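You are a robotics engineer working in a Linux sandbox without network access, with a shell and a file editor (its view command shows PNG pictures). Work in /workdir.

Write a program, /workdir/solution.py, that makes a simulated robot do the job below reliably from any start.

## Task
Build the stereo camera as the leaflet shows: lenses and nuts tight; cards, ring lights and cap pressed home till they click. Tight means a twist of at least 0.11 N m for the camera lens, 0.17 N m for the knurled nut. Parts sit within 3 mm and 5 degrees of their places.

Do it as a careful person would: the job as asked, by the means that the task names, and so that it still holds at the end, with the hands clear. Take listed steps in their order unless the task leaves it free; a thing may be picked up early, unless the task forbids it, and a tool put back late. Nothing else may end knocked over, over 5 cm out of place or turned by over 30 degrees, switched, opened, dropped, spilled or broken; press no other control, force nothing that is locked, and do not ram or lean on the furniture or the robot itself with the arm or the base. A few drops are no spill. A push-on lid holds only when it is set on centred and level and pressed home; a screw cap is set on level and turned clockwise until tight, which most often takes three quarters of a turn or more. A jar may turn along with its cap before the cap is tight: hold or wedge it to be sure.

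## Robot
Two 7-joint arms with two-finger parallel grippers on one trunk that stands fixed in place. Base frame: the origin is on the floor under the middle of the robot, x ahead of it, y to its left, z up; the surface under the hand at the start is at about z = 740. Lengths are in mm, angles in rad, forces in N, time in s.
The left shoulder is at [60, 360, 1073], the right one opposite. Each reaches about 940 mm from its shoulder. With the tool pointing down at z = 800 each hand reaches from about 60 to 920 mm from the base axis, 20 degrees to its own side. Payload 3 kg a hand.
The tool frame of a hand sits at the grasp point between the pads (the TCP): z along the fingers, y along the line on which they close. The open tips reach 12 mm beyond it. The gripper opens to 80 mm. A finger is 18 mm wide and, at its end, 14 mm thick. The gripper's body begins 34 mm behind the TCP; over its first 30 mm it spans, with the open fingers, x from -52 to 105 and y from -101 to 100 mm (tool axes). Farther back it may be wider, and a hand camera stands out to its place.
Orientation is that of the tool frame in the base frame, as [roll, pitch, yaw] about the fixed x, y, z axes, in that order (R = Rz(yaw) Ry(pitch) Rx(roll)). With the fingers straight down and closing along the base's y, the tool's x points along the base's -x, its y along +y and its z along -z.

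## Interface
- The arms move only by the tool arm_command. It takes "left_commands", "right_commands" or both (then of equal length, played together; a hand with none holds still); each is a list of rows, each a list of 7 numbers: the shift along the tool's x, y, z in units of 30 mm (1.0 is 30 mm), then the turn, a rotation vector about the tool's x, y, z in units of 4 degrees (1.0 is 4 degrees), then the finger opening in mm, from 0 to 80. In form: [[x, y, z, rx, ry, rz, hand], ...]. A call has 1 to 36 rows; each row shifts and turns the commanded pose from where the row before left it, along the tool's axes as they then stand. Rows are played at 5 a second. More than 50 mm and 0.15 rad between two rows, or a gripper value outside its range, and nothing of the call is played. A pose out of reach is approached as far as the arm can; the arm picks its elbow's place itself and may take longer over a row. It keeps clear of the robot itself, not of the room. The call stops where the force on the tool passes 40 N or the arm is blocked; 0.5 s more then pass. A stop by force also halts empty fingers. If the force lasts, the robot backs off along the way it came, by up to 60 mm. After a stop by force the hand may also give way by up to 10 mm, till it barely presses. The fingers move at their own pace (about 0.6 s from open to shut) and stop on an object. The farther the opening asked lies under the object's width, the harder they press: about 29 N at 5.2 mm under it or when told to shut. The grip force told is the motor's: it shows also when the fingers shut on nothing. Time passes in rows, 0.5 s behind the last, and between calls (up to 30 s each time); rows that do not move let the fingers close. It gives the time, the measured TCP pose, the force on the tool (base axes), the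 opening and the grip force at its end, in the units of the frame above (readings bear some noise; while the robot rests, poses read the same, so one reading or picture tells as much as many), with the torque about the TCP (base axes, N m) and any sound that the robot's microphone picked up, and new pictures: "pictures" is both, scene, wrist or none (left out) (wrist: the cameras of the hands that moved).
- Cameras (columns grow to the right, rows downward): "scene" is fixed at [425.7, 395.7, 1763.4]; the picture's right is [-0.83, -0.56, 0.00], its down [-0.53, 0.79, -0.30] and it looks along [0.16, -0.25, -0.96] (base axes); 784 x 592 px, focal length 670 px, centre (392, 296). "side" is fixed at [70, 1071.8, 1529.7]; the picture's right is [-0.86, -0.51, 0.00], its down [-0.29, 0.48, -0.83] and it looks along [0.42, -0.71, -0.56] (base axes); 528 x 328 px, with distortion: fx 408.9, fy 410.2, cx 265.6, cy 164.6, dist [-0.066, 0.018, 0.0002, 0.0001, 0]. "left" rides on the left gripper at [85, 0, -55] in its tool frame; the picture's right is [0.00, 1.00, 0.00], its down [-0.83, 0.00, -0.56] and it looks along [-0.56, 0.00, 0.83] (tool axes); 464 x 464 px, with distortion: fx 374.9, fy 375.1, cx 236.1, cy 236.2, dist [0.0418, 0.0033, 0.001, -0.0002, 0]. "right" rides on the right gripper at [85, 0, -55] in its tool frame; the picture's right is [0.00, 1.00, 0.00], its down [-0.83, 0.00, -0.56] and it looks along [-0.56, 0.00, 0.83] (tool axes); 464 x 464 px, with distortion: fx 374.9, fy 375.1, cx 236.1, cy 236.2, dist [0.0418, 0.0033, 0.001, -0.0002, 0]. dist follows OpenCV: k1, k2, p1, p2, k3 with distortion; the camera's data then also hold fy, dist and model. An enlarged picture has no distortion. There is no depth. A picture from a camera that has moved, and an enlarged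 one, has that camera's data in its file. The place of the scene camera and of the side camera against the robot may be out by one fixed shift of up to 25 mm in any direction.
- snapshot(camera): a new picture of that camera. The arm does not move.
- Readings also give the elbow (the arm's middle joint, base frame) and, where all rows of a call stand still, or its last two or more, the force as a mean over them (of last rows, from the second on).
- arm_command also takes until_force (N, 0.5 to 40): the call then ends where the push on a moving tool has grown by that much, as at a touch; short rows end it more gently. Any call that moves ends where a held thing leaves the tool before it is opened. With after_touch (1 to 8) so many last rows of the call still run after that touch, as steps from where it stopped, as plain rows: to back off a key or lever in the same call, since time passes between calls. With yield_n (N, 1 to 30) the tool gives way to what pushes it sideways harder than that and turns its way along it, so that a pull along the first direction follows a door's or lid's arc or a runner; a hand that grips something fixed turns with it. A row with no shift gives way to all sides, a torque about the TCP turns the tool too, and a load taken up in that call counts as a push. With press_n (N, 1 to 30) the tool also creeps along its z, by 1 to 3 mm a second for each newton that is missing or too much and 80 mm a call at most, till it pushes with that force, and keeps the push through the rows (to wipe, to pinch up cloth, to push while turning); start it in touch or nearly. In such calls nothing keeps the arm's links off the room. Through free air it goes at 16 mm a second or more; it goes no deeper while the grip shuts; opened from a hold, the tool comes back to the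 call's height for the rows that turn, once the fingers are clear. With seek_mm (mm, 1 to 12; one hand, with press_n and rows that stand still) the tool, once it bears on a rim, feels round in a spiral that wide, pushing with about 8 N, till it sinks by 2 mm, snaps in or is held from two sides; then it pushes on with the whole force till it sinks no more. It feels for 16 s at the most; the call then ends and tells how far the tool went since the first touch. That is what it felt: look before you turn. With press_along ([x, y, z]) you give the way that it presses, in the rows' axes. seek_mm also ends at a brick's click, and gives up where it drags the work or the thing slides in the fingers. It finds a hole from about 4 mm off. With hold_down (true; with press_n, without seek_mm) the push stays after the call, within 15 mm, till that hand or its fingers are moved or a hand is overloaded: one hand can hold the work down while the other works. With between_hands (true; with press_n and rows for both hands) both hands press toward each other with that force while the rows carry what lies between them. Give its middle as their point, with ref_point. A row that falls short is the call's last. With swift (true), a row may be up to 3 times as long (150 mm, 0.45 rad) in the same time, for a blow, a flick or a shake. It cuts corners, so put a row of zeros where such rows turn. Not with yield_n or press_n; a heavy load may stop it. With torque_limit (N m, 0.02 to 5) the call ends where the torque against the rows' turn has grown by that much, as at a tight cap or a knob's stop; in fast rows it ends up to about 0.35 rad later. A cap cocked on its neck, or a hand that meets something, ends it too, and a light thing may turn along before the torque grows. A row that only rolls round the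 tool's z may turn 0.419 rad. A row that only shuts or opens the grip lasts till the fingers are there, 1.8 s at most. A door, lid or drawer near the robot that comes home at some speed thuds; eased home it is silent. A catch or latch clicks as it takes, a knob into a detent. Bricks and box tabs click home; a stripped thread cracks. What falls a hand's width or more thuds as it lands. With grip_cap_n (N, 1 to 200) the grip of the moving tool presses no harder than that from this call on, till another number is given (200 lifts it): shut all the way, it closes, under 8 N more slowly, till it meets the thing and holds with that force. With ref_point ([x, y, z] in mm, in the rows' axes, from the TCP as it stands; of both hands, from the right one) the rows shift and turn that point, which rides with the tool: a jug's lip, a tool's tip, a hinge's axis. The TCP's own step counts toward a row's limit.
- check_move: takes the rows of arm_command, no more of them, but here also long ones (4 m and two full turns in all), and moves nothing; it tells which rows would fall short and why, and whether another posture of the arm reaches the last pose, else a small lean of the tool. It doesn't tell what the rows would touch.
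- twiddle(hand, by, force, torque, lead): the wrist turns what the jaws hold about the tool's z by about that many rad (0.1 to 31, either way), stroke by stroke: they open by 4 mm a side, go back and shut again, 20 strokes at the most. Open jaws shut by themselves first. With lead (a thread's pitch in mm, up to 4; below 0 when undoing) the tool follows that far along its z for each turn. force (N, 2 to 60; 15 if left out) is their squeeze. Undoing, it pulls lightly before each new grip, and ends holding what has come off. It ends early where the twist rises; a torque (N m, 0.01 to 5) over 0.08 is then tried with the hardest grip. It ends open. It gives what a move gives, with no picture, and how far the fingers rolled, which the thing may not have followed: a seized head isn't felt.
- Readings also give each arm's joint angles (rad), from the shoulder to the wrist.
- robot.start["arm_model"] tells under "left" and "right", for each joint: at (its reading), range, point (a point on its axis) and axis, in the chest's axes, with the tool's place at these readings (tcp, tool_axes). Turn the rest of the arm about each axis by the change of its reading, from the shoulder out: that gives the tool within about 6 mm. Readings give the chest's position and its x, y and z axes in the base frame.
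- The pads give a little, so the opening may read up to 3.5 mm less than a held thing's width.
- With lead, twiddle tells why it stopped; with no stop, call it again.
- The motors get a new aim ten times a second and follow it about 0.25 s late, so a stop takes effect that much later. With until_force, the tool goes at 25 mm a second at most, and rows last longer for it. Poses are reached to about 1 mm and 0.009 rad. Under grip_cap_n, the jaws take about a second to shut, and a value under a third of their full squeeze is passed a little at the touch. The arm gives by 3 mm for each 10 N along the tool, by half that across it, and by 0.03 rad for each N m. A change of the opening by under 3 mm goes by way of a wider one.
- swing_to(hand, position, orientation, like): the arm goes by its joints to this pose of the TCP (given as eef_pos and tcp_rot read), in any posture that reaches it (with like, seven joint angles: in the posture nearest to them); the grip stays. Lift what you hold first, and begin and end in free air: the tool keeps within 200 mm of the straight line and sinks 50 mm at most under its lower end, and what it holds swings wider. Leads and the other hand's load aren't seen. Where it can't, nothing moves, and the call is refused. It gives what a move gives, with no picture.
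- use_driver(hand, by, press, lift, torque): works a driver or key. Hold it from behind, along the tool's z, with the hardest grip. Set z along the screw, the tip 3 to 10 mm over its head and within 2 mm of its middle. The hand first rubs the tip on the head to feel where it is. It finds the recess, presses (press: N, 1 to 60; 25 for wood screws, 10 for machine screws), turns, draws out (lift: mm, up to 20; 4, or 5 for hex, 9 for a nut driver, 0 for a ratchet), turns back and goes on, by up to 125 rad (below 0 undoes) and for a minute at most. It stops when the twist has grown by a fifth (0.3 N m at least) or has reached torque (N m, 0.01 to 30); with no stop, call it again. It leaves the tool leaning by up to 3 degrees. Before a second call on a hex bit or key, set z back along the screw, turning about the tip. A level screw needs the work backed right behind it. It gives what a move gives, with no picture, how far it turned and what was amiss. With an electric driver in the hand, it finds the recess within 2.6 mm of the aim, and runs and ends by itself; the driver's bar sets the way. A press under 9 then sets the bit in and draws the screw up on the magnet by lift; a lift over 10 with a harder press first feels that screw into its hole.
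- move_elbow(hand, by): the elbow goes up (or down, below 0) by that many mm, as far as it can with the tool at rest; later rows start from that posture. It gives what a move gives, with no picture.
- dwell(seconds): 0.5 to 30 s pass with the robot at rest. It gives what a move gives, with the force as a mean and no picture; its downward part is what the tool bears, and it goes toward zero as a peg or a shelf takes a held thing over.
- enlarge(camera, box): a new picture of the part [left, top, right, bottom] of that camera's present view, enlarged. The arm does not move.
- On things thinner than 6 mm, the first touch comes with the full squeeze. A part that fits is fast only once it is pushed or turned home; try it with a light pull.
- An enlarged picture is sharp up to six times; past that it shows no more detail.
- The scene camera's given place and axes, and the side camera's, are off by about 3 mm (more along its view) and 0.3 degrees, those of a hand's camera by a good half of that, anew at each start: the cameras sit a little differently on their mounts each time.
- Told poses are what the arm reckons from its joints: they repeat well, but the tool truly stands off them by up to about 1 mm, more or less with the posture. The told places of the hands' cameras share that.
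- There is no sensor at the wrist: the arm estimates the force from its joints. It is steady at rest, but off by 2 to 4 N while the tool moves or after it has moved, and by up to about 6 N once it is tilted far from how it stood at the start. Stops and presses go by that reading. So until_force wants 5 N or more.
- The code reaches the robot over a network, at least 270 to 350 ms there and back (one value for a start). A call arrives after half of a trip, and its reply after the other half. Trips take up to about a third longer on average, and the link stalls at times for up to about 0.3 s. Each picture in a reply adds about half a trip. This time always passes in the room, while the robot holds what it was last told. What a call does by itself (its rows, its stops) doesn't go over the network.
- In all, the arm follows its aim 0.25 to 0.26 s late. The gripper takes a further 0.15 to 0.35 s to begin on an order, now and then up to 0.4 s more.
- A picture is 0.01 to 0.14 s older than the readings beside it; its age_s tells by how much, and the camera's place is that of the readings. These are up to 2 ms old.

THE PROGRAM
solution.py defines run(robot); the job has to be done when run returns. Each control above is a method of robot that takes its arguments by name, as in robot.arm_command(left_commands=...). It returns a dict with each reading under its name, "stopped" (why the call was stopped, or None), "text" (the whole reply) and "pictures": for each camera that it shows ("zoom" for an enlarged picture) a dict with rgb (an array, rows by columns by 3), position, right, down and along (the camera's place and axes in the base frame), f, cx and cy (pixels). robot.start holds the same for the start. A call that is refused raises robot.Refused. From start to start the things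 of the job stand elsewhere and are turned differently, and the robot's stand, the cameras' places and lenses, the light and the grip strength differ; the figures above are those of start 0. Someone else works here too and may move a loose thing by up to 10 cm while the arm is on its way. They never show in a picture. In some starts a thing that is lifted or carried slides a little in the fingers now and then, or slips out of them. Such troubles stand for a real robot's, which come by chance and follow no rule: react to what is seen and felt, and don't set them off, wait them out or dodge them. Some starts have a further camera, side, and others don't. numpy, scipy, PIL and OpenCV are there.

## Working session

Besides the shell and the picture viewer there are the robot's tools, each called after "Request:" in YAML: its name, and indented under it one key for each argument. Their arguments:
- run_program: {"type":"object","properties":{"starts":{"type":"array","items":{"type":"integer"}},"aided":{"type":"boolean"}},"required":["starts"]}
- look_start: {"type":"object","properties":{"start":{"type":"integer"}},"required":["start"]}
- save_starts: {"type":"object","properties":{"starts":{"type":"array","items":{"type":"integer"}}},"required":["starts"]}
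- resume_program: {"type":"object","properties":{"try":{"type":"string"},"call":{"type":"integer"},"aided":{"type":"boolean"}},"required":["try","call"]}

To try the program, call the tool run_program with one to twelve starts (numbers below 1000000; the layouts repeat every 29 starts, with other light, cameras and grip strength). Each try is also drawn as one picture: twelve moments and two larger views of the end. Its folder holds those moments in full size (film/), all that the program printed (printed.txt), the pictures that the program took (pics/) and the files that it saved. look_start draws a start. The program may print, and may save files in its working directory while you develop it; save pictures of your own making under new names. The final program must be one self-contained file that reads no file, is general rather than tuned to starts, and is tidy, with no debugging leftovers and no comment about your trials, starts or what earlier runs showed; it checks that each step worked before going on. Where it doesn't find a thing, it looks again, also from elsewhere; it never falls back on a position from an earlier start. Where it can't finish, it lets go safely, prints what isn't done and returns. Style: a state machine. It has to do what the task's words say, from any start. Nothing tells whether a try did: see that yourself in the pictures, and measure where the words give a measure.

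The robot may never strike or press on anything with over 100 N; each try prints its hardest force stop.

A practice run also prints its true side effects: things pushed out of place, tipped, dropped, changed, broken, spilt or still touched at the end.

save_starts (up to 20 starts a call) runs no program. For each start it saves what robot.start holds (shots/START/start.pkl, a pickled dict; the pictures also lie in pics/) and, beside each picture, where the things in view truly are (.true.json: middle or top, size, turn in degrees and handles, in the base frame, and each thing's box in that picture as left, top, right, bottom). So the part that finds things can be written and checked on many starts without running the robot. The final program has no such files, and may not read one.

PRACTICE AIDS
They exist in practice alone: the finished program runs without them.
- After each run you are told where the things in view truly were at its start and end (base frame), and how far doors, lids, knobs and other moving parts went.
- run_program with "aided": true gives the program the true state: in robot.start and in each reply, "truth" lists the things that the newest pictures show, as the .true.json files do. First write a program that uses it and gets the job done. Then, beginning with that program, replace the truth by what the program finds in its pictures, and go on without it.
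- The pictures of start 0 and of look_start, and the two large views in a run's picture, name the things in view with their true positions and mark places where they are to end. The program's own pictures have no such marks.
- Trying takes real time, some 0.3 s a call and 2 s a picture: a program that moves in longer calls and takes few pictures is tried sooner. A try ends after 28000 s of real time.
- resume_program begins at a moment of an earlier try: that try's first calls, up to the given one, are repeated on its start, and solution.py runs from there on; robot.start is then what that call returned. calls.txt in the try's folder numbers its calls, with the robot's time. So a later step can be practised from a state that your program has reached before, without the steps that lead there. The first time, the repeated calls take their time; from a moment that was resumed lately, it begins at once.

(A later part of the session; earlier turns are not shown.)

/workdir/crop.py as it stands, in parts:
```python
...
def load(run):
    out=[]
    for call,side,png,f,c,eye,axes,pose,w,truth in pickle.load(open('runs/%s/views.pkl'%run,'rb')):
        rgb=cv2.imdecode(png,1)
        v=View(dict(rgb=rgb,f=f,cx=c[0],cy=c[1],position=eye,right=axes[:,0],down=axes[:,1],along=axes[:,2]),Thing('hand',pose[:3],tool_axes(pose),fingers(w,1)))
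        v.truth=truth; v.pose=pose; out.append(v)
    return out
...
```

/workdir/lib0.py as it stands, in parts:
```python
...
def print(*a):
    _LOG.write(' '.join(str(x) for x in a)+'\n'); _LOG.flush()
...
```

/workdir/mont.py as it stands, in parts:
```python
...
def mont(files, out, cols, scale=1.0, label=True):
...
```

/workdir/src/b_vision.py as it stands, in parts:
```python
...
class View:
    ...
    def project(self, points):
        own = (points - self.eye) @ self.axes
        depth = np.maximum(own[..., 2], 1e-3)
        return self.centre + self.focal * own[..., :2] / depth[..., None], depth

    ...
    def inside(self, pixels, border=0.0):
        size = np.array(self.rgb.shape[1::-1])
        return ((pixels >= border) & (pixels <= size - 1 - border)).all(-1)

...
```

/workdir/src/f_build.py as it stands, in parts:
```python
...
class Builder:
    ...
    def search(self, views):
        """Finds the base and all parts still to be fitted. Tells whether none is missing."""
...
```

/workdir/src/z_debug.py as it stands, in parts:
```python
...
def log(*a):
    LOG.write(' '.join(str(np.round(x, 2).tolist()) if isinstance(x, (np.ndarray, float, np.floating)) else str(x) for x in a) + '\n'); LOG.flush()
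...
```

```bash
cd /workdir; cat > why.sh <<'E'
#!/bin/bash
# why.sh run [before] [n]: context before the first n setbacks
grep -m${3:-1} -B${2:-8} "^!!" runs/$1/log.txt | cut -c1-${4:-230}
E
chmod +x why.sh; ./why.sh 017_start0 16 1; echo; grep -E "^!!|found|mounts" runs/017_start0/log.txt | cut -c1-400; echo; tail -22 runs/017_start6/log.txt | cut -c1-250; cat runs/017_start6/printed.txt | tail; echo; ./why.sh 017_start3 14 1
```

```text
   look 2 [620.0, 180.2, 1150.1, 0.08, 19.82, 0.19]
   . 8 12.0 l 8  [419.6, 570.0, 1040.1] F [-0.2, -1.5, 0.6] Tz -0.05 w 80.0 0.0 
   . 9 14.1 r 6  [620.3, -340.0, 1150.2] F [-1.8, 2.0, 2.4] Tz -0.02 w 80.0 0.1 
   look 3 [620.3, -340.0, 1150.2, 0.05, 19.82, -0.19]
   . 11 16.7 r 5  [740.2, -160.0, 1099.8] F [-0.4, 0.7, 0.6] Tz -0.1 w 80.0 0.2 
   look 4 [740.2, -160.0, 1099.8, -0.09, 0.0, 0.09]
   . 13 18.7 r 3  [620.5, -99.6, 1149.6] F [-2.0, 0.9, 2.0] Tz -0.04 w 80.0 0.0 
   look 5 [620.5, -99.6, 1149.6, -0.05, 19.88, 0.03]
   found [('base', 559, 180, 89), ('hood', 774, 220, 67), ('green', 726, 410, 92), ('blue ', 725, 469, 90), ('ring ', 491, -150, 0), ('ring ', 538, -25, 0), ('proje', 831, 428, 52), ('cube', 592, 380, 60), ('cube', 845, 498, -23),
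== calibrate 18.7 0
   . 15 23.8 r 6  [559.9, 179.8, 899.3] F [-0.1, 1.8, 1.3] Tz 0.11 w 80.0 0.0 
   look 6 [559.9, 179.8, 899.3, 47.19, 0.11, -0.09]
   . 17 26.7 r 7  [559.2, 179.7, 900.1] F [-1.6, 0.6, -0.7] Tz -0.05 w 80.0 0.1 
   look 7 [559.2, 179.7, 900.1, 127.34, 0.11, 0.21]
   . 19 30.5 r 12  [559.7, 180.1, 900.0] F [-0.7, 1.1, 1.1] Tz -0.11 w 80.0 0.1 
   look 8 [559.7, 180.1, 900.0, -32.92, 0.29, 0.03]
!! calibrate Setback the base is not where it was 

   found [('base', 559, 180, 89), ('hood', 774, 220, 67), ('green', 726, 410, 92), ('blue ', 725, 469, 90), ('ring ', 491, -150, 0), ('ring ', 538, -25, 0), ('proje', 831, 428, 52), ('cube', 592, 380, 60), ('cube', 845, 498, -23), ('filte', 704, -46, 0), ('filte', 803, -43, 0), ('cap', 648, 0, 0), ('nut', 659, 308, 0), ('nut', 571, 480, 0), ('lens', 753, -194, 0), ('lens', 606, -231, 0), ('leafl',
!! calibrate Setback the base is not where it was 
   found [('base', 559, 180, 89), ('hood', 774, 220, 67), ('green', 725, 409, 92), ('blue ', 725, 469, 90), ('ring ', 538, -25, 0), ('ring ', 491, -150, 0), ('proje', 831, 427, 50), ('cube', 592, 381, 60), ('cube', 845, 498, -22), ('filte', 703, -47, 0), ('filte', 803, -43, 0), ('cap', 647, 1, 0), ('nut', 571, 480, 0), ('nut', 659, 309, 0), ('lens', 753, -195, 0), ('lens', 606, -231, 0), ('leafl',
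!! calibrate Setback the base is not where it was 
   found [('base', 559, 180, 89), ('hood', 774, 220, 67), ('green', 725, 410, 92), ('blue ', 725, 469, 91), ('ring ', 491, -150, 0), ('ring ', 538, -25, 0), ('proje', 831, 428, 50), ('cube', 592, 380, 60), ('cube', 845, 499, -22), ('filte', 704, -46, 0), ('filte', 803, -43, 0), ('cap', 647, 1, 0), ('nut', 572, 480, 0), ('nut', 659, 309, 0), ('lens', 606, -231, 0), ('lens', 753, -195, 0), ('leafl',
!! calibrate Setback the base is not where it was 
   found [('base', 559, 180, 89), ('hood', 774, 220, 67), ('green', 726, 410, 92), ('blue ', 725, 470, 90), ('ring ', 539, -25, 0), ('ring ', 492, -150, 0), ('proje', 832, 428, 52), ('cube', 592, 380, 60), ('cube', 845, 499, -22), ('filte', 704, -46, 0), ('filte', 804, -43, 0), ('cap', 648, 0, 0), ('nut', 659, 308, 0), ('nut', 572, 480, 0), ('lens', 606, -231, 0), ('lens', 753, -195, 0), ('leafl',
!! calibrate Setback the right arm fell short 

   look 3 [619.9, -340.0, 1149.6, 0.07, 20.11, -0.25]
   . 11 16.5 r 5  [739.8, -160.0, 1100.5] F [0.3, -0.2, 0.9] Tz -0.07 w 80.0 0.1 
   look 4 [739.8, -160.0, 1100.5, 0.21, 0.0, 0.09]
   . 13 18.5 r 3  [620.2, -100.1, 1150.6] F [1.1, 0.8, 1.0] Tz 0.14 w 80.0 0.1 
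   look 5 [620.2, -100.1, 1150.6, -0.22, 19.88, 0.03]
   found [('base', 717, 169, -178), ('hood', 816, -92, 99), ('green', 726, 359, 92), ('blue ', 726, 419, 91), ('ring ', 700, -336, 0), ('ring ', 628, -69, 0), ('proje', 643, 343, 154), ('cube', 601, 446, 45), ('cube', 514, 406, 64), ('filte', 487, 4,
== calibrate 18.5 0
   . 15 23.7 r 5  [685.8, 142.7, 900.8] F [-0.2, 0.8, 0.9] Tz -0.04 w 80.0 0.0 
   look 6 [685.8, 142.7, 900.8, 38.71, 0.0, -0.32]
   . 17 26.6 r 7  [685.6, 142.4, 900.0] F [0.2, 0.3, -0.9] Tz -0.08 w 80.0 0.0 
   look 7 [685.6, 142.4, 900.0, 119.04, 0.17, 0.21]
   . 19 30.5 r 12  [685.5, 142.7, 899.7] F [0.6, 1.1, 1.2] Tz -0.05 w 80.0 0.1 
   look 8 [685.5, 142.7, 899.7, -41.52, 0.23, -0.15]
   . 21 35.7 r 12  [418.6, -569.2, 1039.8] F [-0.6, -0.1, -0.4] Tz -0.08 w 80.0 0.1 
   . 22 39.2 l 9  [715.8, 170.0, 901.1] F [-0.1, -0.2, 0.9] Tz -0.03 w 80.0 0.0 
   look 9 [715.8, 170.0, 901.1, -16.19, 0.23, 0.09]
   . 24 42.2 l 7  [715.4, 169.6, 900.8] F [1.0, 0.3, 0.8] Tz 0.02 w 80.0 0.0 
   look 10 [715.4, 169.6, 900.8, 63.63, 0.0, -0.09]
   . 26 46.8 l 12  [715.2, 169.3, 900.3] F [1.1, -0.7, 0.2] Tz -0.05 w 80.0 0.0 
   look 11 [715.2, 169.3, 900.3, -96.41, 0.23, -0.09]
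   mounts [1.53, -0.84, -0.19, -0.01, 0.04, -0.01] [0.92, 1.01, -2.86, -0.1, 0.02, -0.01]
== choose 46.8 0

      fit locate_assembly cube 1 score 0.78 n 262 moved [0.35, -0.05, 0.0] [0.0, 0.0, 0.0] at [596.27, 269.14, 752.08] -95.9 truth [597.0, 271.0, 771.0] yaw 84.0 tilt 0 foot 752.0
== set_down 262.6 5
   . 124 265.5 l 2  [596.1, 270.6, 839.7] F [0.6, -2.2, 0.1] Tz 0.06 w 28.7 33.8 
   . 125 267.2 l 3 {'until': 9} [596.2, 270.8, 828.0] F [-0.5, -2.4, 0.3] Tz 0.08 w 28.7 34.2 
   . 126 269.9 l 8 {'until': 6} [596.1, 270.6, 819.2] F [-0.3, -1.2, 1.2] Tz 0.23 w 28.7 33.7 ["stopped in row 8 (left hand): force; the commanded pose now lies on the row's line, as far along as th"]
== start_thread 269.9 5
   . 127 273.3 l 12 {'press': 4} [596.6, 270.1, 819.0] F [-6.3, -0.4, 4.7] Tz 0.09 w 28.7 34.5 
== spin 273.3 5
   . twiddle 128 317.5 12.01 5 None [595.6, 270.2, 818.5]
   . twiddle 129 357.2 5.55 4 the twist at the wrist rose to the torque asked for [596.4, 270.6, 819.3]
== release 357.2 5
== inspect 357.2 5
   . 130 362.4 l 23  [596.9, 271.4, 862.5] F [-0.8, -1.6, 0.4] Tz 0.1 w 45.0 0.0 ['left hand out of reach, approached as far as the arm can: row 16 (row 16: joint 7 at its end (1 is at the shoulder); short by 2.0 mm and 0.262 rad)
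   . 131 363.7 l 15  [596.1, 270.5, 861.3] F [0.8, -2.3, 0.7] Tz 0.06 w 45.0 0.1 ['left hand out of reach, approached as far as the arm can: row 1 (row 1: joint 7 at its end (1 is at the shoulder); short by 1.0 mm and 0.122 rad)']
!! inspect Setback the left arm fell short 
```

```bash
cd /workdir && ls runs/017_start6; cat runs/017_start6/calls.txt | tail -5 | cut -c1-300; cat runs/017_start6/printed.txt; grep -E "plan|twiddle" runs/017_start3/log.txt | tail -4; grep -n "" runs/017_start3/log.txt | sed -n '/^[0-9]*:   \. 130 /,+4p' | cut -c1-420; tail -4 runs/017_start3/calls.txt | cut -c1-300; for s in 2 4 9 11; do grep -B6 -m1 "fell short" runs/017_start$s/log.txt | cut -c1-300; grep "plan" runs/017_start$s/log.txt | tail -1; done
```

```text
calls.txt
film
film.png
log.txt
pics
printed.txt
solution.py
23 39.6 s enlarge
24 42.2 s arm_command
25 42.5 s enlarge
26 46.8 s arm_command
27 47.2 s enlarge
   plan left cube step 29.7 [862.24, 446.89, 766.38, -112.57, 10.0, 0.0] -> [582.76, 122.32, 778.6, -95.66, 10.0, 0.0] cost 2.7 cpu 0.02
   plan left lens step 29.2 [548.97, -57.72, 772.5, -90.0, 0.0, 0.0] -> [596.18, 269.86, 817.64, -11.05, 0.0, 0.0] cost 0.16 cpu 0.05
   . twiddle 128 317.5 12.01 5 None [595.6, 270.2, 818.5]
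   . twiddle 129 357.2 5.55 4 the twist at the wrist rose to the torque asked for [596.4, 270.6, 819.3]
226:   . 130 362.4 l 23  [596.9, 271.4, 862.5] F [-0.8, -1.6, 0.4] Tz 0.1 w 45.0 0.0 ['left hand out of reach, approached as far as the arm can: row 16 (row 16: joint 7 at its end (1 is at the shoulder); short by 2.0 mm and 0.262 rad)']
227:   . 131 363.7 l 15  [596.1, 270.5, 861.3] F [0.8, -2.3, 0.7] Tz 0.06 w 45.0 0.1 ['left hand out of reach, approached as far as the arm can: row 1 (row 1: joint 7 at its end (1 is at the shoulder); short by 1.0 mm and 0.122 rad)']
228:!! inspect Setback the left arm fell short 
229:== recover 363.7 5
230:   . 132 365.7 l 3  [596.0, 270.4, 861.4] F [0.2, -1.9, 0.6] Tz 0.05 w 53.0 0.1 
152 397.2 s arm_command
153 399.3 s arm_command
154 400.6 s arm_command
155 401.8 s arm_command
   . twiddle 125 297.6 12.01 6 None [700.8, 161.8, 819.7]
   . twiddle 126 327.2 5.39 4 the twist at the wrist rose to the torque asked for [701.0, 161.4, 820.2]
== release 327.2 5
== inspect 327.2 5
   . 127 331.9 l 21  [700.6, 161.8, 861.0] F [0.5, 0.2, -0.1] Tz -0.04 w 45.1 0.1 ['left hand out of reach, approached as far as the arm can: row 13 (row 13: joint 7 at its end (1 is at the shoulder); short by 1.0 mm and 0.175 rad)']
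   . 128 333.1 l 16  [700.5, 161.8, 860.8] F [0.1, 0.1, 0.1] Tz -0.06 w 45.1 0.0 ['left hand out of reach, approached as far as the arm can: row 1 (row 1: joint 7 at its end (1 is at the shoulder); short by 1.0 mm and 0.14 rad)']
!! inspect Setback the left arm fell short 
   plan left lens step 29.2 [540.18, -55.06, 772.5, -90.0, 0.0, 0.0] -> [700.66, 161.31, 817.78, -18.92, 0.0, 0.0] cost 0.16 cpu 0.08
   . twiddle 110 272.2 12.01 6 None [679.1, 125.4, 820.0]
   . twiddle 111 301.8 5.29 4 the twist at the wrist rose to the torque asked for [679.4, 125.3, 819.2]
== release 301.8 5
== inspect 301.8 5
   . 112 307.6 l 23  [678.6, 125.3, 860.6] F [-0.6, 1.0, 0.3] Tz -0.04 w 45.0 0.2 ['left hand out of reach, approached as far as the arm can: row 15 (row 15: joint 7 at its end (1 is at the shoulder); short by 0.0 mm and 0.052 rad)']
   . 113 309.5 l 16  [679.4, 126.3, 861.2] F [-0.1, 0.5, -0.3] Tz 0.0 w 45.0 0.0 ['left hand out of reach, approached as far as the arm can: row 1 (row 1: joint 7 at its end (1 is at the shoulder); short by 2.0 mm and 0.122 rad)']
!! inspect Setback the left arm fell short 
   plan left lens step 29.2 [601.85, 15.5, 772.5, 0.0, 0.0, 0.0] -> [679.43, 124.87, 817.86, -19.83, 0.0, 0.0] cost 0.41 cpu 0.1
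   . twiddle 173 417.7 12.01 6 None [724.7, 176.9, 818.3]
   . twiddle 174 447.0 5.1 4 the twist at the wrist rose to the torque asked for [724.7, 176.9, 818.7]
== release 447.0 5
== inspect 447.0 5
   . 175 452.1 l 23  [725.8, 177.7, 859.5] F [0.7, 1.0, -1.6] Tz 0.09 w 45.0 0.0 ['left hand out of reach, approached as far as the arm can: row 15 (row 15: joint 7 at its end (1 is at the shoulder); short by 2.0 mm and 0.175 rad)']
   . 176 453.3 l 16  [725.7, 177.7, 859.3] F [0.9, 0.9, -1.5] Tz 0.07 w 45.0 0.1 ['left hand out of reach, approached as far as the arm can: row 1 (row 1: joint 7 at its end (1 is at the shoulder); short by 1.0 mm and 0.14 rad)']
!! inspect Setback the left arm fell short 
   plan left lens step 29.2 [635.42, 185.05, 772.5, -60.0, 0.0, 0.0] -> [726.12, 178.49, 817.32, -18.67, 0.0, 0.0] cost 0.14 cpu 0.07
   . twiddle 126 307.6 12.01 6 None [732.0, 117.2, 818.9]
   . twiddle 127 336.5 5.11 4 the twist at the wrist rose to the torque asked for [732.9, 117.1, 819.3]
== release 336.5 5
== inspect 336.5 5
   . 128 340.9 l 22  [732.9, 118.4, 858.7] F [0.6, 1.7, -0.2] Tz 0.19 w 45.2 0.1 ['left hand out of reach, approached as far as the arm can: row 14 (row 14: joint 7 at its end (1 is at the shoulder); short by 1.0 mm and 0.14 rad)']
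   . 129 341.9 l 16  [732.8, 118.2, 858.7] F [0.3, 1.9, -0.3] Tz 0.16 w 45.2 0.0 ['left hand out of reach, approached as far as the arm can: row 1 (row 1: joint 7 at its end (1 is at the shoulder); short by 1.0 mm and 0.14 rad)']
!! inspect Setback the left arm fell short 
   plan left lens step 29.2 [580.06, 64.78, 772.5, -74.78, 0.0, 0.0] -> [733.05, 117.97, 817.19, -20.52, 0.0, 0.0] cost 0.15 cpu 0.09
```

```bash
cd /workdir && python - <<'E'
import pickle,numpy as np
s=pickle.load(open('shots/0/start.pkl','rb'))
print(s.keys())
for h in ('left','right'):
    m=s['arm_model'][h]
    print(h, m.keys() if hasattr(m,'keys') else type(m))
    print(m)
E
grep -i -A2 "twiddle\|joint" runs/016_start0/log.txt | cut -c1-400 | head -20; grep -A3 "^   \. 132" runs/017_start3/log.txt | cut -c1-300; grep "look" runs/017_start3/log.txt | tail -3
```

```text
dict_keys(['stopped', 'text', 't', 'left_eef_pos', 'left_tcp_rot', 'left_wrist_force', 'left_wrist_torque', 'left_grip_width', 'left_grip_force', 'left_joint angles', 'left_elbow', 'right_eef_pos', 'right_tcp_rot', 'right_wrist_force', 'right_wrist_torque', 'right_grip_width', 'right_grip_force', 'right_joint angles', 'right_elbow', 'chest position', 'chest axes', 'pictures', 'arm_model'])
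left dict_keys(['at', 'range', 'point', 'axis', 'slides', 'tcp', 'tool_axes'])
{'at': [0.02775, -0.307, 0.01379, 2.47645, 0.00454, 0.97162, 0.0377], 'range': [[-2.86234, 2.86234], [-1.72788, 1.72788], [-2.86234, 2.86234], [0.10472, 3.03687], [-2.86234, 2.86234], [-0.57596, 3.12414], [-3.64774, 2.07694]], 'point': [[60.0, 360.0, 0.0], [60.0, 360.0, 0.0], [-35.4, 362.6, 301.2], [43.1, 359.3, 326.2], [406.6, 345.1, 177.9], [406.6, 345.1, 177.9], [494.5, 341.8, 70.9]], 'axis': [[0.0, 0.0, -1.0], [0.0277, 0.9996, 0.0], [0.302, -0.0084, -0.9533], [0.0408, 0.9992, 0.0042], [-0.8255, 0.0314, 0.5636], [0.0383, 0.9993, 0.0004], [-0.0004, -0.0004, 1.0]], 'slides': [False, False, False, False, False, False, False], 'tcp': [494.6, 341.8, -29.1], 'tool_axes': [[-1.0, 0.0005, -0.0004], [0.0005, 1.0, 0.0004], [0.0004, 0.0004, -1.0]]}
right dict_keys(['at', 'range', 'point', 'axis', 'slides', 'tcp', 'tool_axes'])
{'at': [0.25761, 0.05707, 0.08674, 2.10155, -0.00611, 0.98349, 0.3475], 'range': [[-2.86234, 2.86234], [-1.72788, 1.72788], [-2.86234, 2.86234], [0.10472, 3.03687], [-2.86234, 2.86234], [-0.57596, 3.12414], [-3.64774, 2.07694]], 'point': [[60.0, -360.0, 0.0], [60.0, -360.0, 0.0], [77.4, -355.4, 315.5], [154.9, -327.6, 310.8], [498.6, -203.7, 166.6], [498.6, -203.7, 166.6], [581.3, -173.7, 59.6]], 'axis': [[0.0, 0.0, 1.0], [-0.2547, 0.967, 0.0], [0.0551, 0.0145, 0.9984], [-0.3374, 0.9413, 0.0049], [0.7825, 0.2834, -0.5544], [-0.3406, 0.9402, -0.0002], [-0.0002, -0.0002, -1.0]], 'slides': [False, False, False, False, False, False, False], 'tcp': [581.3, -173.7, -40.4], 'tool_axes': [[-1.0, 0.0, 0.0002], [0.0, 1.0, -0.0002], [-0.0002, -0.0002, -1.0]]}
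   . 132 365.7 l 3  [596.0, 270.4, 861.4] F [0.2, -1.9, 0.6] Tz 0.05 w 53.0 0.1 
   . 133 367.3 r 3  [418.8, -569.4, 1040.5] F [0.0, -0.4, -0.8] Tz 0.04 w 80.0 0.1 
== survey 367.3 5
   . 134 368.6 l 8  [596.1, 270.4, 861.4] F [0.2, -1.7, 1.0] Tz 0.01 w 53.0 0.1 ['left hand out of reach, approached as far as the arm can: row 1 (row 1: joint 7 at its end (1 is at the shoulder); short by 51.0 mm and 0.244 rad)']
   look 34 [581.0, 122.7, 843.3, -95.83, 10.03, -0.32]
   look 35 [547.0, -57.0, 842.7, -90.22, -0.11, -0.15]
   look 36 [596.7, 270.2, 863.8, -11.38, 0.17, 0.09]
```

```bash
cd /workdir && for s in 1 8 9 12; do echo "--- $s"; grep -B4 "^!!.*left the fingers" runs/017_start$s/log.txt | grep -v "fit \|look" | cut -c1-200; done; echo; ./why.sh 017_start12 12 1
```

```text
--- 1
   . 60 118.9 l 10 {'until': 10} [537.9, 667.0, 777.7] F [-1.8, 0.8, -0.6] Tz -0.04 w 46.7 0.0 
   . 61 121.6 l 2 {'grip_': 200} [537.8, 667.1, 777.9] F [-1.5, 1.0, -1.1] Tz -0.08 w 33.9 29.4 
== carry 121.6 2
   . 62 125.5 l 13  [579.9, 220.8, 867.3] F [-0.2, 0.5, -1.7] Tz -0.29 w 0.0 22.2 ['stopped in row 13 (left hand): the held thing left the tool; the commanded pose is now the measured one']
!! carry Setback the projector has left the fingers 
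--
   . 109 220.0 l 7 {'until': 10} [739.3, 365.9, 765.0] F [-0.5, 0.6, -1.1] Tz -0.11 w 42.6 0.0 
   . 110 222.3 l 2 {'grip_': 200} [739.2, 365.9, 765.0] F [-0.6, 0.4, -1.1] Tz -0.08 w 29.6 28.9 
== carry 222.3 4
   . 111 225.3 l 10  [627.1, 210.2, 857.2] F [-2.8, -0.9, -3.0] Tz -0.24 w 0.0 22.5 ['stopped in row 10 (left hand): the held thing left the tool; the commanded pose is now the measured one']
!! carry Setback the cube has left the fingers 
--- 8
   . 46 87.6 l 6 {'until': 10} [725.6, 319.6, 785.4] F [1.1, 0.4, 2.4] Tz 0.05 w 22.6 0.1 
   . 47 89.3 l 2 {'grip_': 200} [725.6, 319.6, 785.5] F [1.1, 0.3, 1.8] Tz 0.0 w 9.7 27.0 
== carry 89.3 1
   . 48 93.0 l 14  [614.4, -168.3, 873.7] F [0.6, 0.1, 1.0] Tz -0.1 w 0.0 21.0 ['heard: thud', 'stopped in row 14 (left hand): the held thing left the tool; the commanded pose is now the measured one'
!! carry Setback the blue card has left the fingers 
--- 9
   . 32 55.4 l 6 {'until': 10} [776.0, 408.6, 784.2] F [-0.2, 0.9, -2.4] Tz 0.14 w 22.8 0.1 
   . 33 57.0 l 2 {'grip_': 200} [776.0, 408.7, 784.3] F [0.1, 0.9, -2.8] Tz 0.18 w 9.6 33.9 
== carry 57.0 0
   . 34 60.5 l 10  [725.9, 138.7, 871.9] F [-1.7, -0.5, -2.1] Tz 0.07 w 0.0 26.7 
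!! carry Setback the green card has left the fingers 
--
   . 142 307.3 l 4 {'until': 10} [579.3, 183.1, 772.6] F [1.6, -0.4, 0.6] Tz -0.03 w 42.6 0.1 
   . 143 309.6 l 2 {'grip_': 200} [579.2, 183.3, 772.2] F [1.3, -0.8, 0.4] Tz -0.04 w 28.8 33.9 
== carry 309.6 5
   . 144 313.0 l 9  [724.5, 177.8, 863.9] F [0.1, 1.8, -1.1] Tz 0.05 w 0.0 26.5 ['heard: thud', 'stopped in row 9 (left hand): the held thing left the tool; the commanded pose is now the measured one'
!! carry Setback the lens has left the fingers 
--- 12
   . 98 183.1 l 9 {'until': 10} [788.0, 508.1, 777.3] F [0.0, 0.6, 0.3] Tz -0.16 w 46.8 0.0 
   . 99 184.9 l 2 {'grip_': 200} [787.8, 508.2, 777.1] F [1.1, -0.1, 0.8] Tz -0.13 w 33.8 30.9 
== carry 184.9 2
   . 100 188.1 l 13  [672.8, 280.3, 871.2] F [0.2, -0.3, 2.2] Tz -0.24 w 0.0 24.2 ['stopped in row 11 (left hand): the held thing left the tool; the commanded pose is now the measured one']
!! carry Setback the projector has left the fingers 

      fit locate_assembly base 2 score 0.63 n 435 moved [0.04, 0.01, -0.07] [0.0, 0.0, -0.0] at [601.93, 145.03, 739.53] -78.2 truth [602.0, 144.0, 752.0] yaw -78.0 tilt 0 foot 740.0
      fit inspect blue card 1 score 0.84 n 99 moved [0.11, -0.54, -0.59] [0.0, 0.0, 0.0] at [609.73, 107.79, 750.94] -78.2 truth [610.0, 107.0, 776.0] yaw -78.0 tilt 0 foot 752.0
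== choose 128.9 2
   plan left projector step 33.8 [789.47, 507.58, 777.0, -57.73, 0.0, 0.0] -> [601.93, 145.03, 788.53, -78.17, 0.0, 0.0] cost 2.12 cpu 0.02
== approach 128.9 2
   . 72 132.7 l 8  [788.5, 508.6, 843.9] F [1.2, 1.3, 0.2] Tz -0.23 w 46.6 0.1 
   look 25 [788.5, 508.6, 843.9, -57.62, 0.23, -0.09]
      fit approach projector 1 score 0.48 n 202 moved [-0.3, -0.82, 0.0] [0.0, 0.0, -0.65] at [789.17, 506.76, 740.0] 121.6 truth [790.0, 507.0, 771.0] yaw -126.0 tilt 0 foot 740.0
== grasp 132.7 2
   . 75 136.7 l 2  [788.0, 507.0, 820.8] F [1.9, 0.5, 1.6] Tz -0.13 w 46.6 0.1 
   . 76 139.5 l 9 {'until': 10} [787.8, 507.6, 777.1] F [0.4, 0.0, 1.4] Tz 0.0 w 46.6 0.1 
   . 77 141.8 l 2 {'grip_': 200} [787.6, 507.5, 776.6] F [1.1, 0.3, 1.0] Tz 0.07 w 23.8 31.4 
!! grasp Setback the fingers missed the projector 
```

```bash
cd /workdir && cat crop.py dev.py mont.py; echo; grep -A12 "plan.*lens" runs/017_start5/log.txt | head -5 | cut -c1-200;  ./why.sh 017_start5 14 1; ./why.sh 017_start10 22 1; ./why.sh 017_start2 6 1
```

```text
from dev import *
def load(run):
    out=[]
    for call,side,png,f,c,eye,axes,pose,w,truth in pickle.load(open('runs/%s/views.pkl'%run,'rb')):
        rgb=cv2.imdecode(png,1)
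        v=View(dict(rgb=rgb,f=f,cx=c[0],cy=c[1],position=eye,right=axes[:,0],down=axes[:,1],along=axes[:,2]),Thing('hand',pose[:3],tool_axes(pose),fingers(w,1)))
        v.truth=truth; v.pose=pose; out.append(v)
    return out
def crop(v,thing,scene=(),r=70,k=3,mark=True):
    im=overlay(v,[thing] if mark else [],list(scene),k); p=v.project(thing.middle)[0]*k
    return cv2.getRectSubPix(im,(2*r*k,2*r*k),tuple(map(float,p)))
if __name__=='__main__':
    V=load('015_start0')
    T={39:(571.88,480.21,740),40:(628.19,-80.23,829.65),41:(627.16,-76.84,740),42:(550.18,39.44,835.82)}
    mont([crop(V[i],standing('nut',p[0],p[1],0,p[2]),mark=m,r=60) for m in (0,1) for i,p in T.items()],'v/m.png',4,0.9)
import pickle,sys,glob,time
import numpy as np,cv2
from mont import mont
for f in sorted(glob.glob('/workdir/src/[a-y]_*.py')): exec(compile(open(f).read(),f,'exec'))
NAME={'camera base':'base','camera cube':'cube','pattern projector':'projector','camera hood':'hood','lens filter':'filter','image card':'green card','power card':'blue card','camera lens':'lens','knurled nut':'nut','ring light':'ring light','projector cap':'cap'}
def from_truth(t): return standing(NAME[t['name']],t['centre'][0],t['centre'][1],t['yaw'],t['foot_top_z'][0])
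def R5(q): return Rotation.from_euler('ZXY',[q[3],0,180+q[4]],degrees=True).as_matrix()
def dataset(s):
    d=pickle.load(open('/workdir/runs/009_start%s/data.pkl'%s,'rb'))
    things=[from_truth(t) for t in d['truth'].values()]
    return things,[(tag,h,View(p,Thing('hand',np.array(q[:3]),R5(q),fingers(80,1)+HAND_BODY[:1]))) for tag,h,q,p in d['pics']]
def overlay(view,groups,scene,k=1,text=''):
    im=cv2.resize(view.rgb[:,:,::-1],None,fx=k,fy=k,interpolation=cv2.INTER_CUBIC)
    for g in groups:
        e=Edges(view,g if isinstance(g,list) else [g],scene,3.0)
        if not len(e.points): continue
        o,w=e.nearest(1.5*e.tolerance); px=view.project(e.points)[0]
        for p,a,b in zip(px,o,w):
            cv2.circle(im,tuple(np.rint(((p+.5)*k-.5)*16).astype(int)),16,(0,255,0) if b>.5 and abs(a)<1.3*e.tolerance else (255,0,255),-1,cv2.LINE_AA,4)
    cv2.putText(im,text,(4,18),0,.55,(0,255,255),2); return im
import sys, cv2, numpy as np
def mont(files, out, cols, scale=1.0, label=True):
    ims=[]
    for f in files:
        im=cv2.imread(f) if isinstance(f,str) else f
        im=cv2.resize(im,None,fx=scale,fy=scale,interpolation=cv2.INTER_AREA if scale<1 else cv2.INTER_CUBIC)
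        if label and isinstance(f,str): cv2.putText(im,'/'.join(f.split('/')[-3:]).replace('/pics',''),(3,12),0,0.4,(0,0,255),1)
        ims.append(im)
    h=max(i.shape[0] for i in ims); w=max(i.shape[1] for i in ims)
    rows=(len(ims)+cols-1)//cols
    M=np.zeros((rows*h,cols*w,3),np.uint8)
    for k,im in enumerate(ims):
        M[k//cols*h:k//cols*h+im.shape[0],k%cols*w:k%cols*w+im.shape[1]]=im
    cv2.imwrite(out,M)
if __name__=='__main__':
    mont(sys.argv[4:],sys.argv[1],int(sys.argv[2]),float(sys.argv[3]))

   plan right lens step 29.2 [799.15, -219.6, 772.5, 60.0, 0.0, 0.0] -> [629.52, -28.88, 817.97, 121.42, 0.0, 0.0] cost 0.17 cpu 0.06
== approach 193.0 5
   . 95 197.4 l 9  [419.3, 568.5, 1040.2] F [0.0, -0.6, -0.1] Tz 0.05 w 37.5 0.0 
   . 96 200.4 r 9  [799.7, -220.9, 845.6] F [0.0, 0.7, 0.7] Tz 0.0 w 42.0 0.1 
   look 27 [799.7, -220.9, 845.6, 59.51, -0.11, -0.21]
   . 122 251.2 r 8 {'until': 6} [629.5, -27.7, 820.2] F [0.6, 0.2, 0.9] Tz 0.08 w 28.8 35.4 ["stopped in row 8 (right hand): force; the commanded pose now lies on the row's line, as far along as t"]
== start_thread 251.2 5
   . 123 254.7 r 12 {'press': 4} [630.2, -28.0, 820.0] F [-0.5, -0.1, 4.3] Tz 0.02 w 28.8 34.7 
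== spin 254.7 5
   . twiddle 124 307.8 12.01 6 None [629.7, -28.9, 819.6]
   . twiddle 125 338.2 5.39 4 the twist at the wrist rose to the torque asked for [630.9, -28.4, 819.4]
== release 338.2 5
== inspect 338.2 5
   . 126 343.1 r 17  [627.8, -29.5, 877.9] F [0.4, -0.1, 0.3] Tz -0.02 w 45.0 0.0 
   look 36 [627.8, -29.5, 877.9, 121.79, 0.17, 0.09]
      fit locate_assembly base 6 score 0.49 n 454 moved [-0.11, -0.28, 0.0] [0.0, 0.0, -0.02] at [640.34, 45.54, 740.25] 81.7 truth [641.0, 46.0, 752.0] yaw 81.0 tilt 0 foot 740.0
      fit locate_assembly base 6 score 0.49 n 452 moved [0.02, -0.03, 0.14] [0.0, 0.0, 0.01] at [640.36, 45.51, 740.38] 81.7 truth [641.0, 46.0, 752.0] yaw 81.0 tilt 0 foot 740.0
      fit locate_assembly cube 1 score 0.36 n 81 moved [0.08, -0.09, 0.0] [0.0, 0.0, 0.0] at [629.6, -28.7, 752.38] 81.7 truth [629.0, -28.0, 771.0] yaw -7.0 tilt 0 foot 752.0
      fit inspect lens 1 score 0.40 n 172 moved [-0.12, -0.07, -0.53] [0.0, 0.0, 0.0] at [629.48, -28.77, 784.85] 81.7 truth [629.0, -28.0, 801.0] yaw -50.0 tilt 0 foot 785.0
!! inspect Setback the lens does not sit in its place 
   look 58 [590.1, 38.3, 865.3, -75.66, 0.17, 0.02]
      fit measure_load cap 1 score 0.79 n 44 moved [0.46, -0.89, 0.36] [-0.02, -0.0, -0.0] at [590.56, 37.45, 850.66] 14.3 truth [590.0, 38.0, 859.0] yaw -158.0 tilt 0 foot 851.0
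      fit measure_load cap 1 score 0.85 n 44 moved [0.84, -2.01, 0.04] [-0.02, -0.01, -0.0] at [590.94, 36.34, 850.34] 14.3 truth [590.0, 38.0, 859.0] yaw -158.0 tilt 0 foot 851.0
      fit locate_assembly base 15 score 0.79 n 277 moved [0.74, -0.63, 0.0] [0.0, 0.0, -0.11] at [590.43, 36.36, 739.93] -90.8 truth [590.0, 36.0, 752.0] yaw -91.0 tilt 0 foot 740.0
      fit locate_assembly base 15 score 0.85 n 276 moved [-0.0, 0.11, 0.32] [0.0, 0.0, 0.02] at [590.43, 36.47, 740.25] -90.8 truth [590.0, 36.0, 752.0] yaw -91.0 tilt 0 foot 740.0
      fit locate_assembly hood 1 score 0.82 n 66 moved [-0.07, -0.03, 0.0] [0.0, 0.0, 0.0] at [590.55, 36.4, 752.25] -90.9 truth [590.0, 37.0, 794.0] yaw -91.0 tilt 0 foot 752.0
== set_down 944.6 14
   . 313 947.3 l 2  [589.9, 37.6, 865.7] F [0.3, -0.3, -0.5] Tz -0.02 w 29.1 42.3 
   . 314 948.5 l 2 {'until': 9} [590.4, 37.2, 856.7] F [0.1, -0.5, 0.0] Tz 0.05 w 29.1 42.4 
   . 315 950.6 l 10 {'until': 6} [590.1, 37.4, 850.3] F [0.1, 0.3, 1.3] Tz 0.1 w 29.1 41.8 ["stopped in row 6 (left hand): force; the commanded pose now lies on the row's line, as far along as th"]
   . 316 952.4 l 7 {'until': 12} [590.6, 37.2, 850.3] F [0.0, -0.6, -0.4] Tz -0.03 w 29.1 41.9 ["stopped in row 5 (left hand): force; the commanded pose now lies on the row's line, as far along as th"]
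   . 317 955.9 l 3 {'press': 9, 'seek_': 3} [590.0, 36.4, 844.5] F [-0.1, -0.6, 1.2] Tz 0.08 w 29.1 42.0 ['the left tool went since the first touch: [-0.7, -0.8, -5.8]', 'heard: snap', 'stopped in row 3 (left hand): it sank and be
== press 955.9 14
   . 318 958.0 l 4 {'until': 18} [590.0, 36.4, 844.5] F [-0.4, 0.0, 1.7] Tz 0.09 w 29.1 42.4 ["stopped in row 4 (left hand): force; the commanded pose now lies on the row's line, as far along as th"]
== release 958.0 14
== inspect 958.0 14
   . 319 961.0 l 9  [590.3, 36.7, 904.6] F [-1.0, -0.3, 0.4] Tz -0.04 w 36.9 0.1 
   look 59 [590.3, 36.7, 904.6, -75.66, 0.06, -0.09]
      fit locate_assembly base 15 score 0.91 n 409 moved [0.02, -0.15, 0.0] [0.0, 0.0, -0.05] at [590.44, 36.32, 740.25] -90.8 truth [590.0, 36.0, 752.0] yaw -91.0 tilt 0 foot 740.0
      fit locate_assembly base 15 score 0.91 n 409 moved [-0.03, 0.21, 0.39] [0.0, 0.0, 0.0] at [590.41, 36.53, 740.64] -90.8 truth [590.0, 36.0, 752.0] yaw -91.0 tilt 0 foot 740.0
      fit locate_assembly hood 1 score 0.87 n 105 moved [0.07, 0.0, 0.0] [0.0, 0.0, -0.03] at [590.61, 36.46, 752.64] -91.0 truth [590.0, 37.0, 794.0] yaw -91.0 tilt 0 foot 752.0
      fit inspect cap 1 score 0.18 n 67 moved [0.25, 0.06, 0.26] [0.0, 0.0, 0.0] at [590.86, 36.52, 830.9] -90.8 truth [590.0, 37.0, 838.0] yaw -158.0 tilt 0 foot 830.0
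!! inspect Setback the cap does not sit in its place 
== choose 160.8 4
   plan left cube step 29.7 [553.78, 523.23, 765.0, -4.3, 0.0, 0.0] -> [703.41, 11.54, 777.46, -88.9, 0.0, 0.0] cost 2.13 cpu 0.02
== approach 160.8 4
   . 82 164.4 l 7  [552.9, 523.7, 844.2] F [-0.6, 0.6, -0.6] Tz -0.06 w 42.7 0.0 
   look 24 [552.9, 523.7, 844.2, -4.1, -0.29, -0.02]
      fit approach cube 1 score 0.00 n 296 moved [0.0, 0.0, 0.0] [0.0, 0.0, 0.0] at [553.78, 523.23, 740.0] -4.3 truth [606.0, 566.0, 759.0] yaw 93.0 tilt 0 foot 740.0
!! approach Setback the cube is not where it was 
```

```bash
cd /workdir && python - <<'E'
import re,glob,json
n=0
for f in sorted(glob.glob('runs/01[57]_*/log.txt')):
    L=[l for l in open(f) if 'fit measure_load' in l]
    lifts=sum(l.startswith('== carry') for l in open(f)); drops=sum(l.startswith('!!') and 'left the' in l for l in open(f))
    out=[]
    for a,b in zip(L[::2],L[1::2]):
        m=re.search(r'measure_load (.*) 1 score (\S+) n \d+ moved (\[.*?\]) (\[.*?\]) at (\[.*?\]).*tilt (\S+) foot (\S+)',b)
        m0=re.search(r'score (\S+) n \d+ moved (\[.*?\]) (\[.*?\]) at (\[.*?\])',a)
        if not m: continue
        z0=json.loads(m0[4])[2]-json.loads(m0[2])[2]
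        dz=float(m[7])-z0
        if abs(dz)>1.6 or float(m[6])>1.5: out.append((m[1],round(dz,1),m[6],m0[1],m[2],m[3],m[4]))
    print(f[5:16],lifts,drops,out)
E
python mont.py v/m.png 2 1 $(for s in 1 8 9 12; do ls runs/017_start$s/film/* | tail -1; done); ls runs/017_start1/film/
```

```text
015_start0/ 29 0 [('nut', -0.8, '2', '0.38', '0.15', '[0.2, 0.3, 2.19]', '[-0.28, 0.16, -0.0]')]
015_start11 2 1 []
015_start2/ 12 0 [('nut', 1.8, '1', '0.25', '0.49', '[-0.57, 0.56, 2.06]', '[-0.46, -0.36, -0.0]')]
015_start8/ 15 2 []
017_start0/ 0 0 []
017_start1/ 6 2 []
017_start10 16 0 [('hood', -1.9, '0', '0.68', '0.95', '[0.12, 0.14, -1.48]', '[-0.07, -0.0, 0.04]'), ('cube', 1.6, '0', '0.84', '0.83', '[0.06, 2.02, 0.34]', '[-1.04, -0.02, 0.05]')]
017_start11 7 0 []
017_start12 3 1 []
017_start2/ 6 0 []
017_start3/ 6 0 []
017_start4/ 6 0 [('cube', 1.8, '0', '0.58', '0.83', '[0.67, 0.1, 1.95]', '[1.78, 0.0, -0.03]')]
017_start5/ 10 0 []
017_start6/ 0 0 []
017_start8/ 2 1 []
017_start9/ 9 2 [('green card', -4.3, '109', '0.54', '0.72', '[-2.28, 0.67, -5.19]', '[0.02, -1.13, -0.12]')]
00_0s.png
01_17s.png
02_44s.png
03_60s.png
04_88s.png
05_105s.png
06_132s.png
07_159s.png
08_202s.png
09_238s.png
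10_297s.png
11_339s.png
```

```bash
cd /workdir && python - <<'E'
from crop import *
import re
ims=[]
for run,kind,c in [('017_start1','cube',(711,367,755)),('017_start8','blue card',(556,103,745)),('017_start9','green card',(738,140,780)),('017_start12','projector',(770,583,752))]:
    V=load(run); c=np.array(c,float)
    def m(i):
        v=V[i]; p,d=v.project(c); return (v.inside(p,30) and d>20)*1/d
    idx=sorted(range(len(V)//2,len(V)),key=lambda i:-m(i))[:1]+[len(V)-1 if m(len(V)-1) else len(V)-2]
    for i in idx:
        v=V[i]; p,d=v.project(c); r=int(70*v.focal/d)
        im=cv2.getRectSubPix(v.rgb[:,:,::-1].copy(),(2*r,2*r),tuple(map(float,p))); im=cv2.resize(im,(300,300),interpolation=cv2.INTER_CUBIC); cv2.putText(im,'%s %d'%(run,i),(4,16),0,.5,(0,255,255),1); ims.append(im)
mont(ims,'v/m.png',4)
E
grep -v "^   \. " runs/017_start9/log.txt | sed -n '/^!! carry Setback the green/,/== choose.* 1$/p' | cut -c1-220 | grep -v look; grep -v "^   \. " runs/017_start1/log.txt | sed -n '/^!! carry Setback the proj/,/== grasp/p' | cut -c1-260 | grep -v look | head
```

```text
!! carry Setback the green card has left the fingers 
== recover 60.5 0
== survey 65.0 0
   found [('base', 728, 103, -89), ('hood', 873, 221, 86), ('green', 783, 183, 86), ('blue ', 776, 470, 92), ('ring ', 592, -120, 0), ('ring ', 563, 49, 0), ('proje', 569, 278, 129), ('cube', 635, 236, -8), ('cube', 510,
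== calibrate 84.6 0
   mounts [0.36, -0.14, -1.27, -0.06, -0.02, -0.02] [0.05, -0.77, 0.34, -0.07, -0.01, -0.01]
== choose 84.6 0
   plan left green card step 9.7 [783.14, 182.73, 784.0, -183.92, 0.0, 0.0] -> [726.73, 140.05, 791.0, 1.31, 0.0, 0.0] cost 0.63 cpu 0.09
== approach 84.6 0
      fit approach green card 1 score 0.50 n 118 moved [-2.87, -3.21, 0.0] [0.0, 0.0, 4.09] at [780.27, 179.51, 745.0] 90.2 truth [779.0, 179.0, 766.0] yaw -89.0 tilt 110 foot 740.0
== grasp 97.7 0
== carry 105.0 0
      fit measure_load green card 1 score 0.54 n 59 moved [-0.1, 0.68, 0.0] [0.0, -0.0, -0.1] at [726.02, 140.19, 832.3] -89.0 truth [727.0, 140.0, 853.0] yaw 91.0 tilt 109 foot 828.0
      fit measure_load green card 1 score 0.72 n 62 moved [-2.28, 0.67, -5.19] [0.02, -1.13, -0.12] at [723.84, 140.18, 827.11] -89.1 truth [727.0, 140.0, 853.0] yaw 91.0 tilt 109 foot 828.0
      fit locate_assembly base 1 score 0.78 n 536 moved [-0.61, 0.09, 0.0] [0.0, 0.0, 0.05] at [726.98, 102.65, 740.0] -88.6 truth [727.0, 103.0, 752.0] yaw -89.0 tilt 0 foot 740.0
      fit locate_assembly base 1 score 0.78 n 536 moved [0.12, -0.01, -0.25] [0.0, 0.0, 0.01] at [727.11, 102.64, 739.75] -88.6 truth [727.0, 103.0, 752.0] yaw -89.0 tilt 0 foot 740.0
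== set_down 110.2 0
== press 137.1 0
== release 140.2 0
== push_home 140.2 0
== inspect 148.7 0
      fit locate_assembly base 1 score 0.80 n 467 moved [-0.11, -0.02, 0.0] [0.0, 0.0, -0.02] at [726.99, 102.62, 739.75] -88.6 truth [727.0, 103.0, 752.0] yaw -89.0 tilt 0 foot 740.0
      fit locate_assembly base 1 score 0.80 n 467 moved [0.13, -0.01, -0.23] [0.0, 0.0, 0.01] at [727.12, 102.61, 739.52] -88.6 truth [727.0, 103.0, 752.0] yaw -89.0 tilt 0 foot 740.0
      fit inspect green card 1 score 0.73 n 101 moved [0.01, -0.31, 0.82] [0.0, 0.0, 0.0] at [726.24, 139.79, 752.34] -88.6 truth [737.0, 140.0, 780.0] yaw 91.0 tilt 90 foot 761.0
== choose 152.0 1
!! carry Setback the projector has left the fingers 
== recover 125.5 2
== survey 129.7 2
      fit find_assembly base 3 score 0.78 n 570 moved [-0.1, -0.69, 0.0] [0.0, 0.0, -0.04] at [578.03, 221.65, 739.51] -86.8 truth [578.0, 222.0, 752.0] yaw -87.0 tilt 0 foot 740.0
   found [('base', 578, 222, -87), ('green', 576, 259, -87), ('blue ', 580, 184, -87), ('hood', 721, 2, 89), ('ring ', 783, -244, 0), ('ring ', 524, -132, 0), ('proje', 560, 444, 122), ('cube', 739, 366, 5), ('cube', 534, 566, 47), ('filte', 520, -41, 0), ('fi
== calibrate 149.9 2
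   mounts [0.05, -1.71, -0.22, 0.07, 0.01, 0.0] [1.12, -0.05, 1.03, 0.02, 0.0, -0.02]
== choose 149.9 2
   plan left projector step 33.8 [559.98, 444.09, 777.0, -58.44, 0.0, 0.0] -> [578.03, 221.65, 788.51, -86.76, 0.0, 0.0] cost 0.17 cpu 0.02
== approach 149.9 2
```

View /workdir/v/m.png

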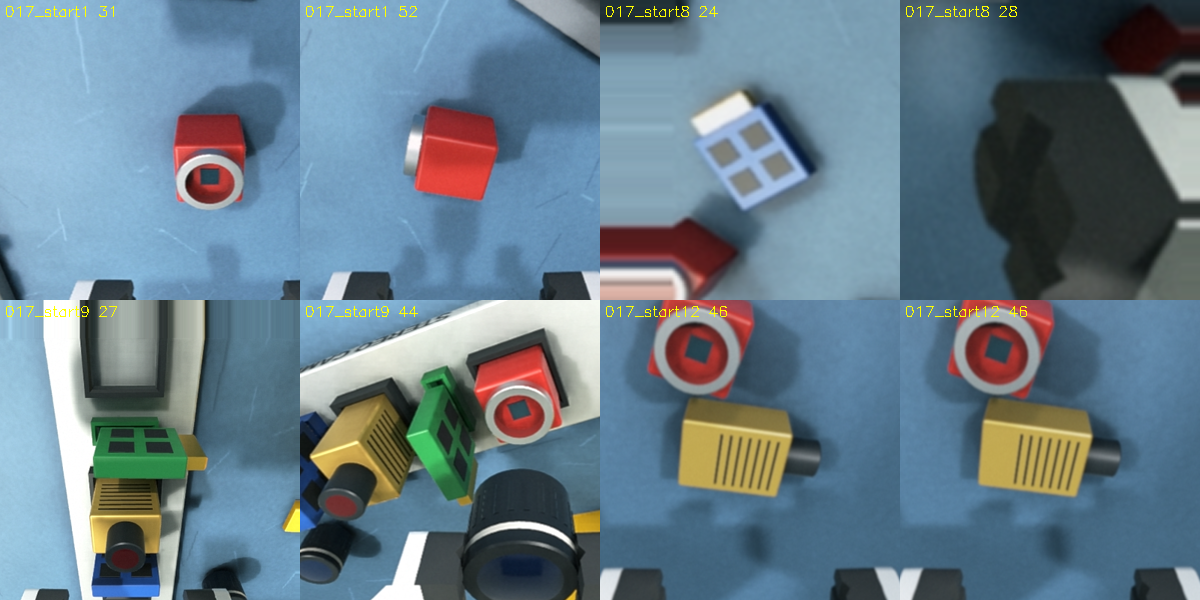

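```bash
cd /workdir && for f in runs/016_*/log.txt; do if grep -q "left the tool" $f; then echo $f; grep -B7 -A5 -m1 "left the tool" $f | cut -c1-240; fi; done; grep -A1 "left the tool" runs/015_start8/log.txt | tail -1 | cut -c1-100; grep -A30 "^   \. 348 " runs/015_start8/log.txt | grep -E "found|truth" | cut -c1-600 | head -3
```

```text
runs/016_start0/log.txt
look 6 t 1.9 [773.4, 221.2, 915.9] 67.2 F [-1.7, -1.6, 1.1] T [0.26, -0.09, 0.16] w 72.0 0.0 q567 [-0.009, 1.021, 1.37] []
over 3 t 3.9 [774.6, 220.5, 832.1] 66.9 F [-1.4, -1.0, 2.7] T [0.06, -0.1, 0.08] w 72.0 0.0 q567 [-0.007, 0.874, 1.363] []
picked 8 t 7.0 [774.6, 220.8, 883.5] 66.8 F [-1.3, -0.3, 0.7] T [0.08, -0.19, 0.19] w 0.0 21.0 q567 [0.0, 0.946, 1.36] ['stopped in row 8 (left hand): the held thing left the tool; the commanded pose is now the measured one']
above 6 t 9.1 [558.8, 180.5, 833.3] 88.9 F [-3.1, -0.5, 0.5] T [0.17, -0.13, -0.05] w 0.0 20.9 q567 [0.033, 0.483, 1.873] []
touch 7 t 11.3 [558.7, 180.2, 807.6] 88.8 F [-0.2, -0.5, 2.5] T [0.28, -0.02, -0.14] w 0.0 21.1 q567 [0.042, 0.431, 1.868] []
released 3 t 13.4 [559.1, 179.6, 896.8] 88.8 F [-2.4, -2.0, -0.3] T [0.38, -0.1, 0.14] w 72.0 0.0 q567 [0.021, 0.627, 1.883] []
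look 11 t 16.5 [571.5, 480.1, 887.6] -90.5 F [-0.4, -0.9, 1.0] T [0.34, -0.02, 0.06] w 40.0 0.1 q567 [-0.014, 0.599, -1.803] []
over 5 t 19.0 [572.9, 480.9, 779.4] -90.1 F [0.6, -1.9, -2.1] T [-0.09, 0.17, 0.12] w 40.0 0.0 q567 [0.532, 0.675, -2.374] []
runs/016_start116/log.txt
look 5 t 1.8 [773.5, 219.6, 914.8] 66.9 F [0.1, 0.6, 0.7] T [0.01, 0.06, 0.03] w 71.9 0.1 q567 [0.021, 1.018, 1.351] []
over 3 t 3.6 [775.1, 220.6, 832.0] 66.8 F [-1.7, 1.4, 0.9] T [-0.16, -0.16, -0.09] w 71.9 0.0 q567 [0.03, 0.874, 1.342] []
picked 8 t 7.8 [773.7, 220.8, 905.0] 66.8 F [1.2, -0.1, -1.3] T [0.1, 0.07, 0.08] w 0.0 31.9 q567 [0.03, 0.988, 1.342] ['stopped in row 8 (left hand): the held thing left the tool; the commanded pose is now the measured one']
above 7 t 9.9 [558.6, 181.1, 835.5] 88.5 F [0.9, -0.4, -0.1] T [0.18, 0.11, -0.01] w 0.0 31.8 q567 [0.047, 0.489, 1.859] []
touch 7 t 12.1 [558.4, 180.7, 809.2] 88.5 F [0.6, 0.5, 0.4] T [0.0, 0.0, 0.09] w 0.0 31.8 q567 [0.058, 0.433, 1.852] []
released 3 t 14.1 [559.0, 181.5, 899.5] 88.5 F [0.9, 0.1, -1.0] T [0.1, -0.01, -0.02] w 71.9 0.0 q567 [0.026, 0.632, 1.871] []
look 11 t 17.4 [572.0, 481.9, 889.3] -90.2 F [-0.7, -0.5, 0.1] T [0.08, -0.08, 0.05] w 40.0 0.0 q567 [-0.005, 0.613, -1.805] []
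over 5 t 19.8 [572.4, 481.7, 781.8] -90.2 F [0.6, 0.4, -0.8] T [-0.04, 0.04, -0.07] w 40.0 0.1 q567 [0.553, 0.696, -2.382] []
== recover 670.4 5
      fit find_assembly base 6 score 0.53 n 813 moved [-0.07, -0.32, 0.0] [0.0, 0.0, 0.02] at [586.34, -138.38, 740.16] -102.8 truth [587.0, -138.0, 752.0] yaw -103.0 tilt 0 foot 740.0
```

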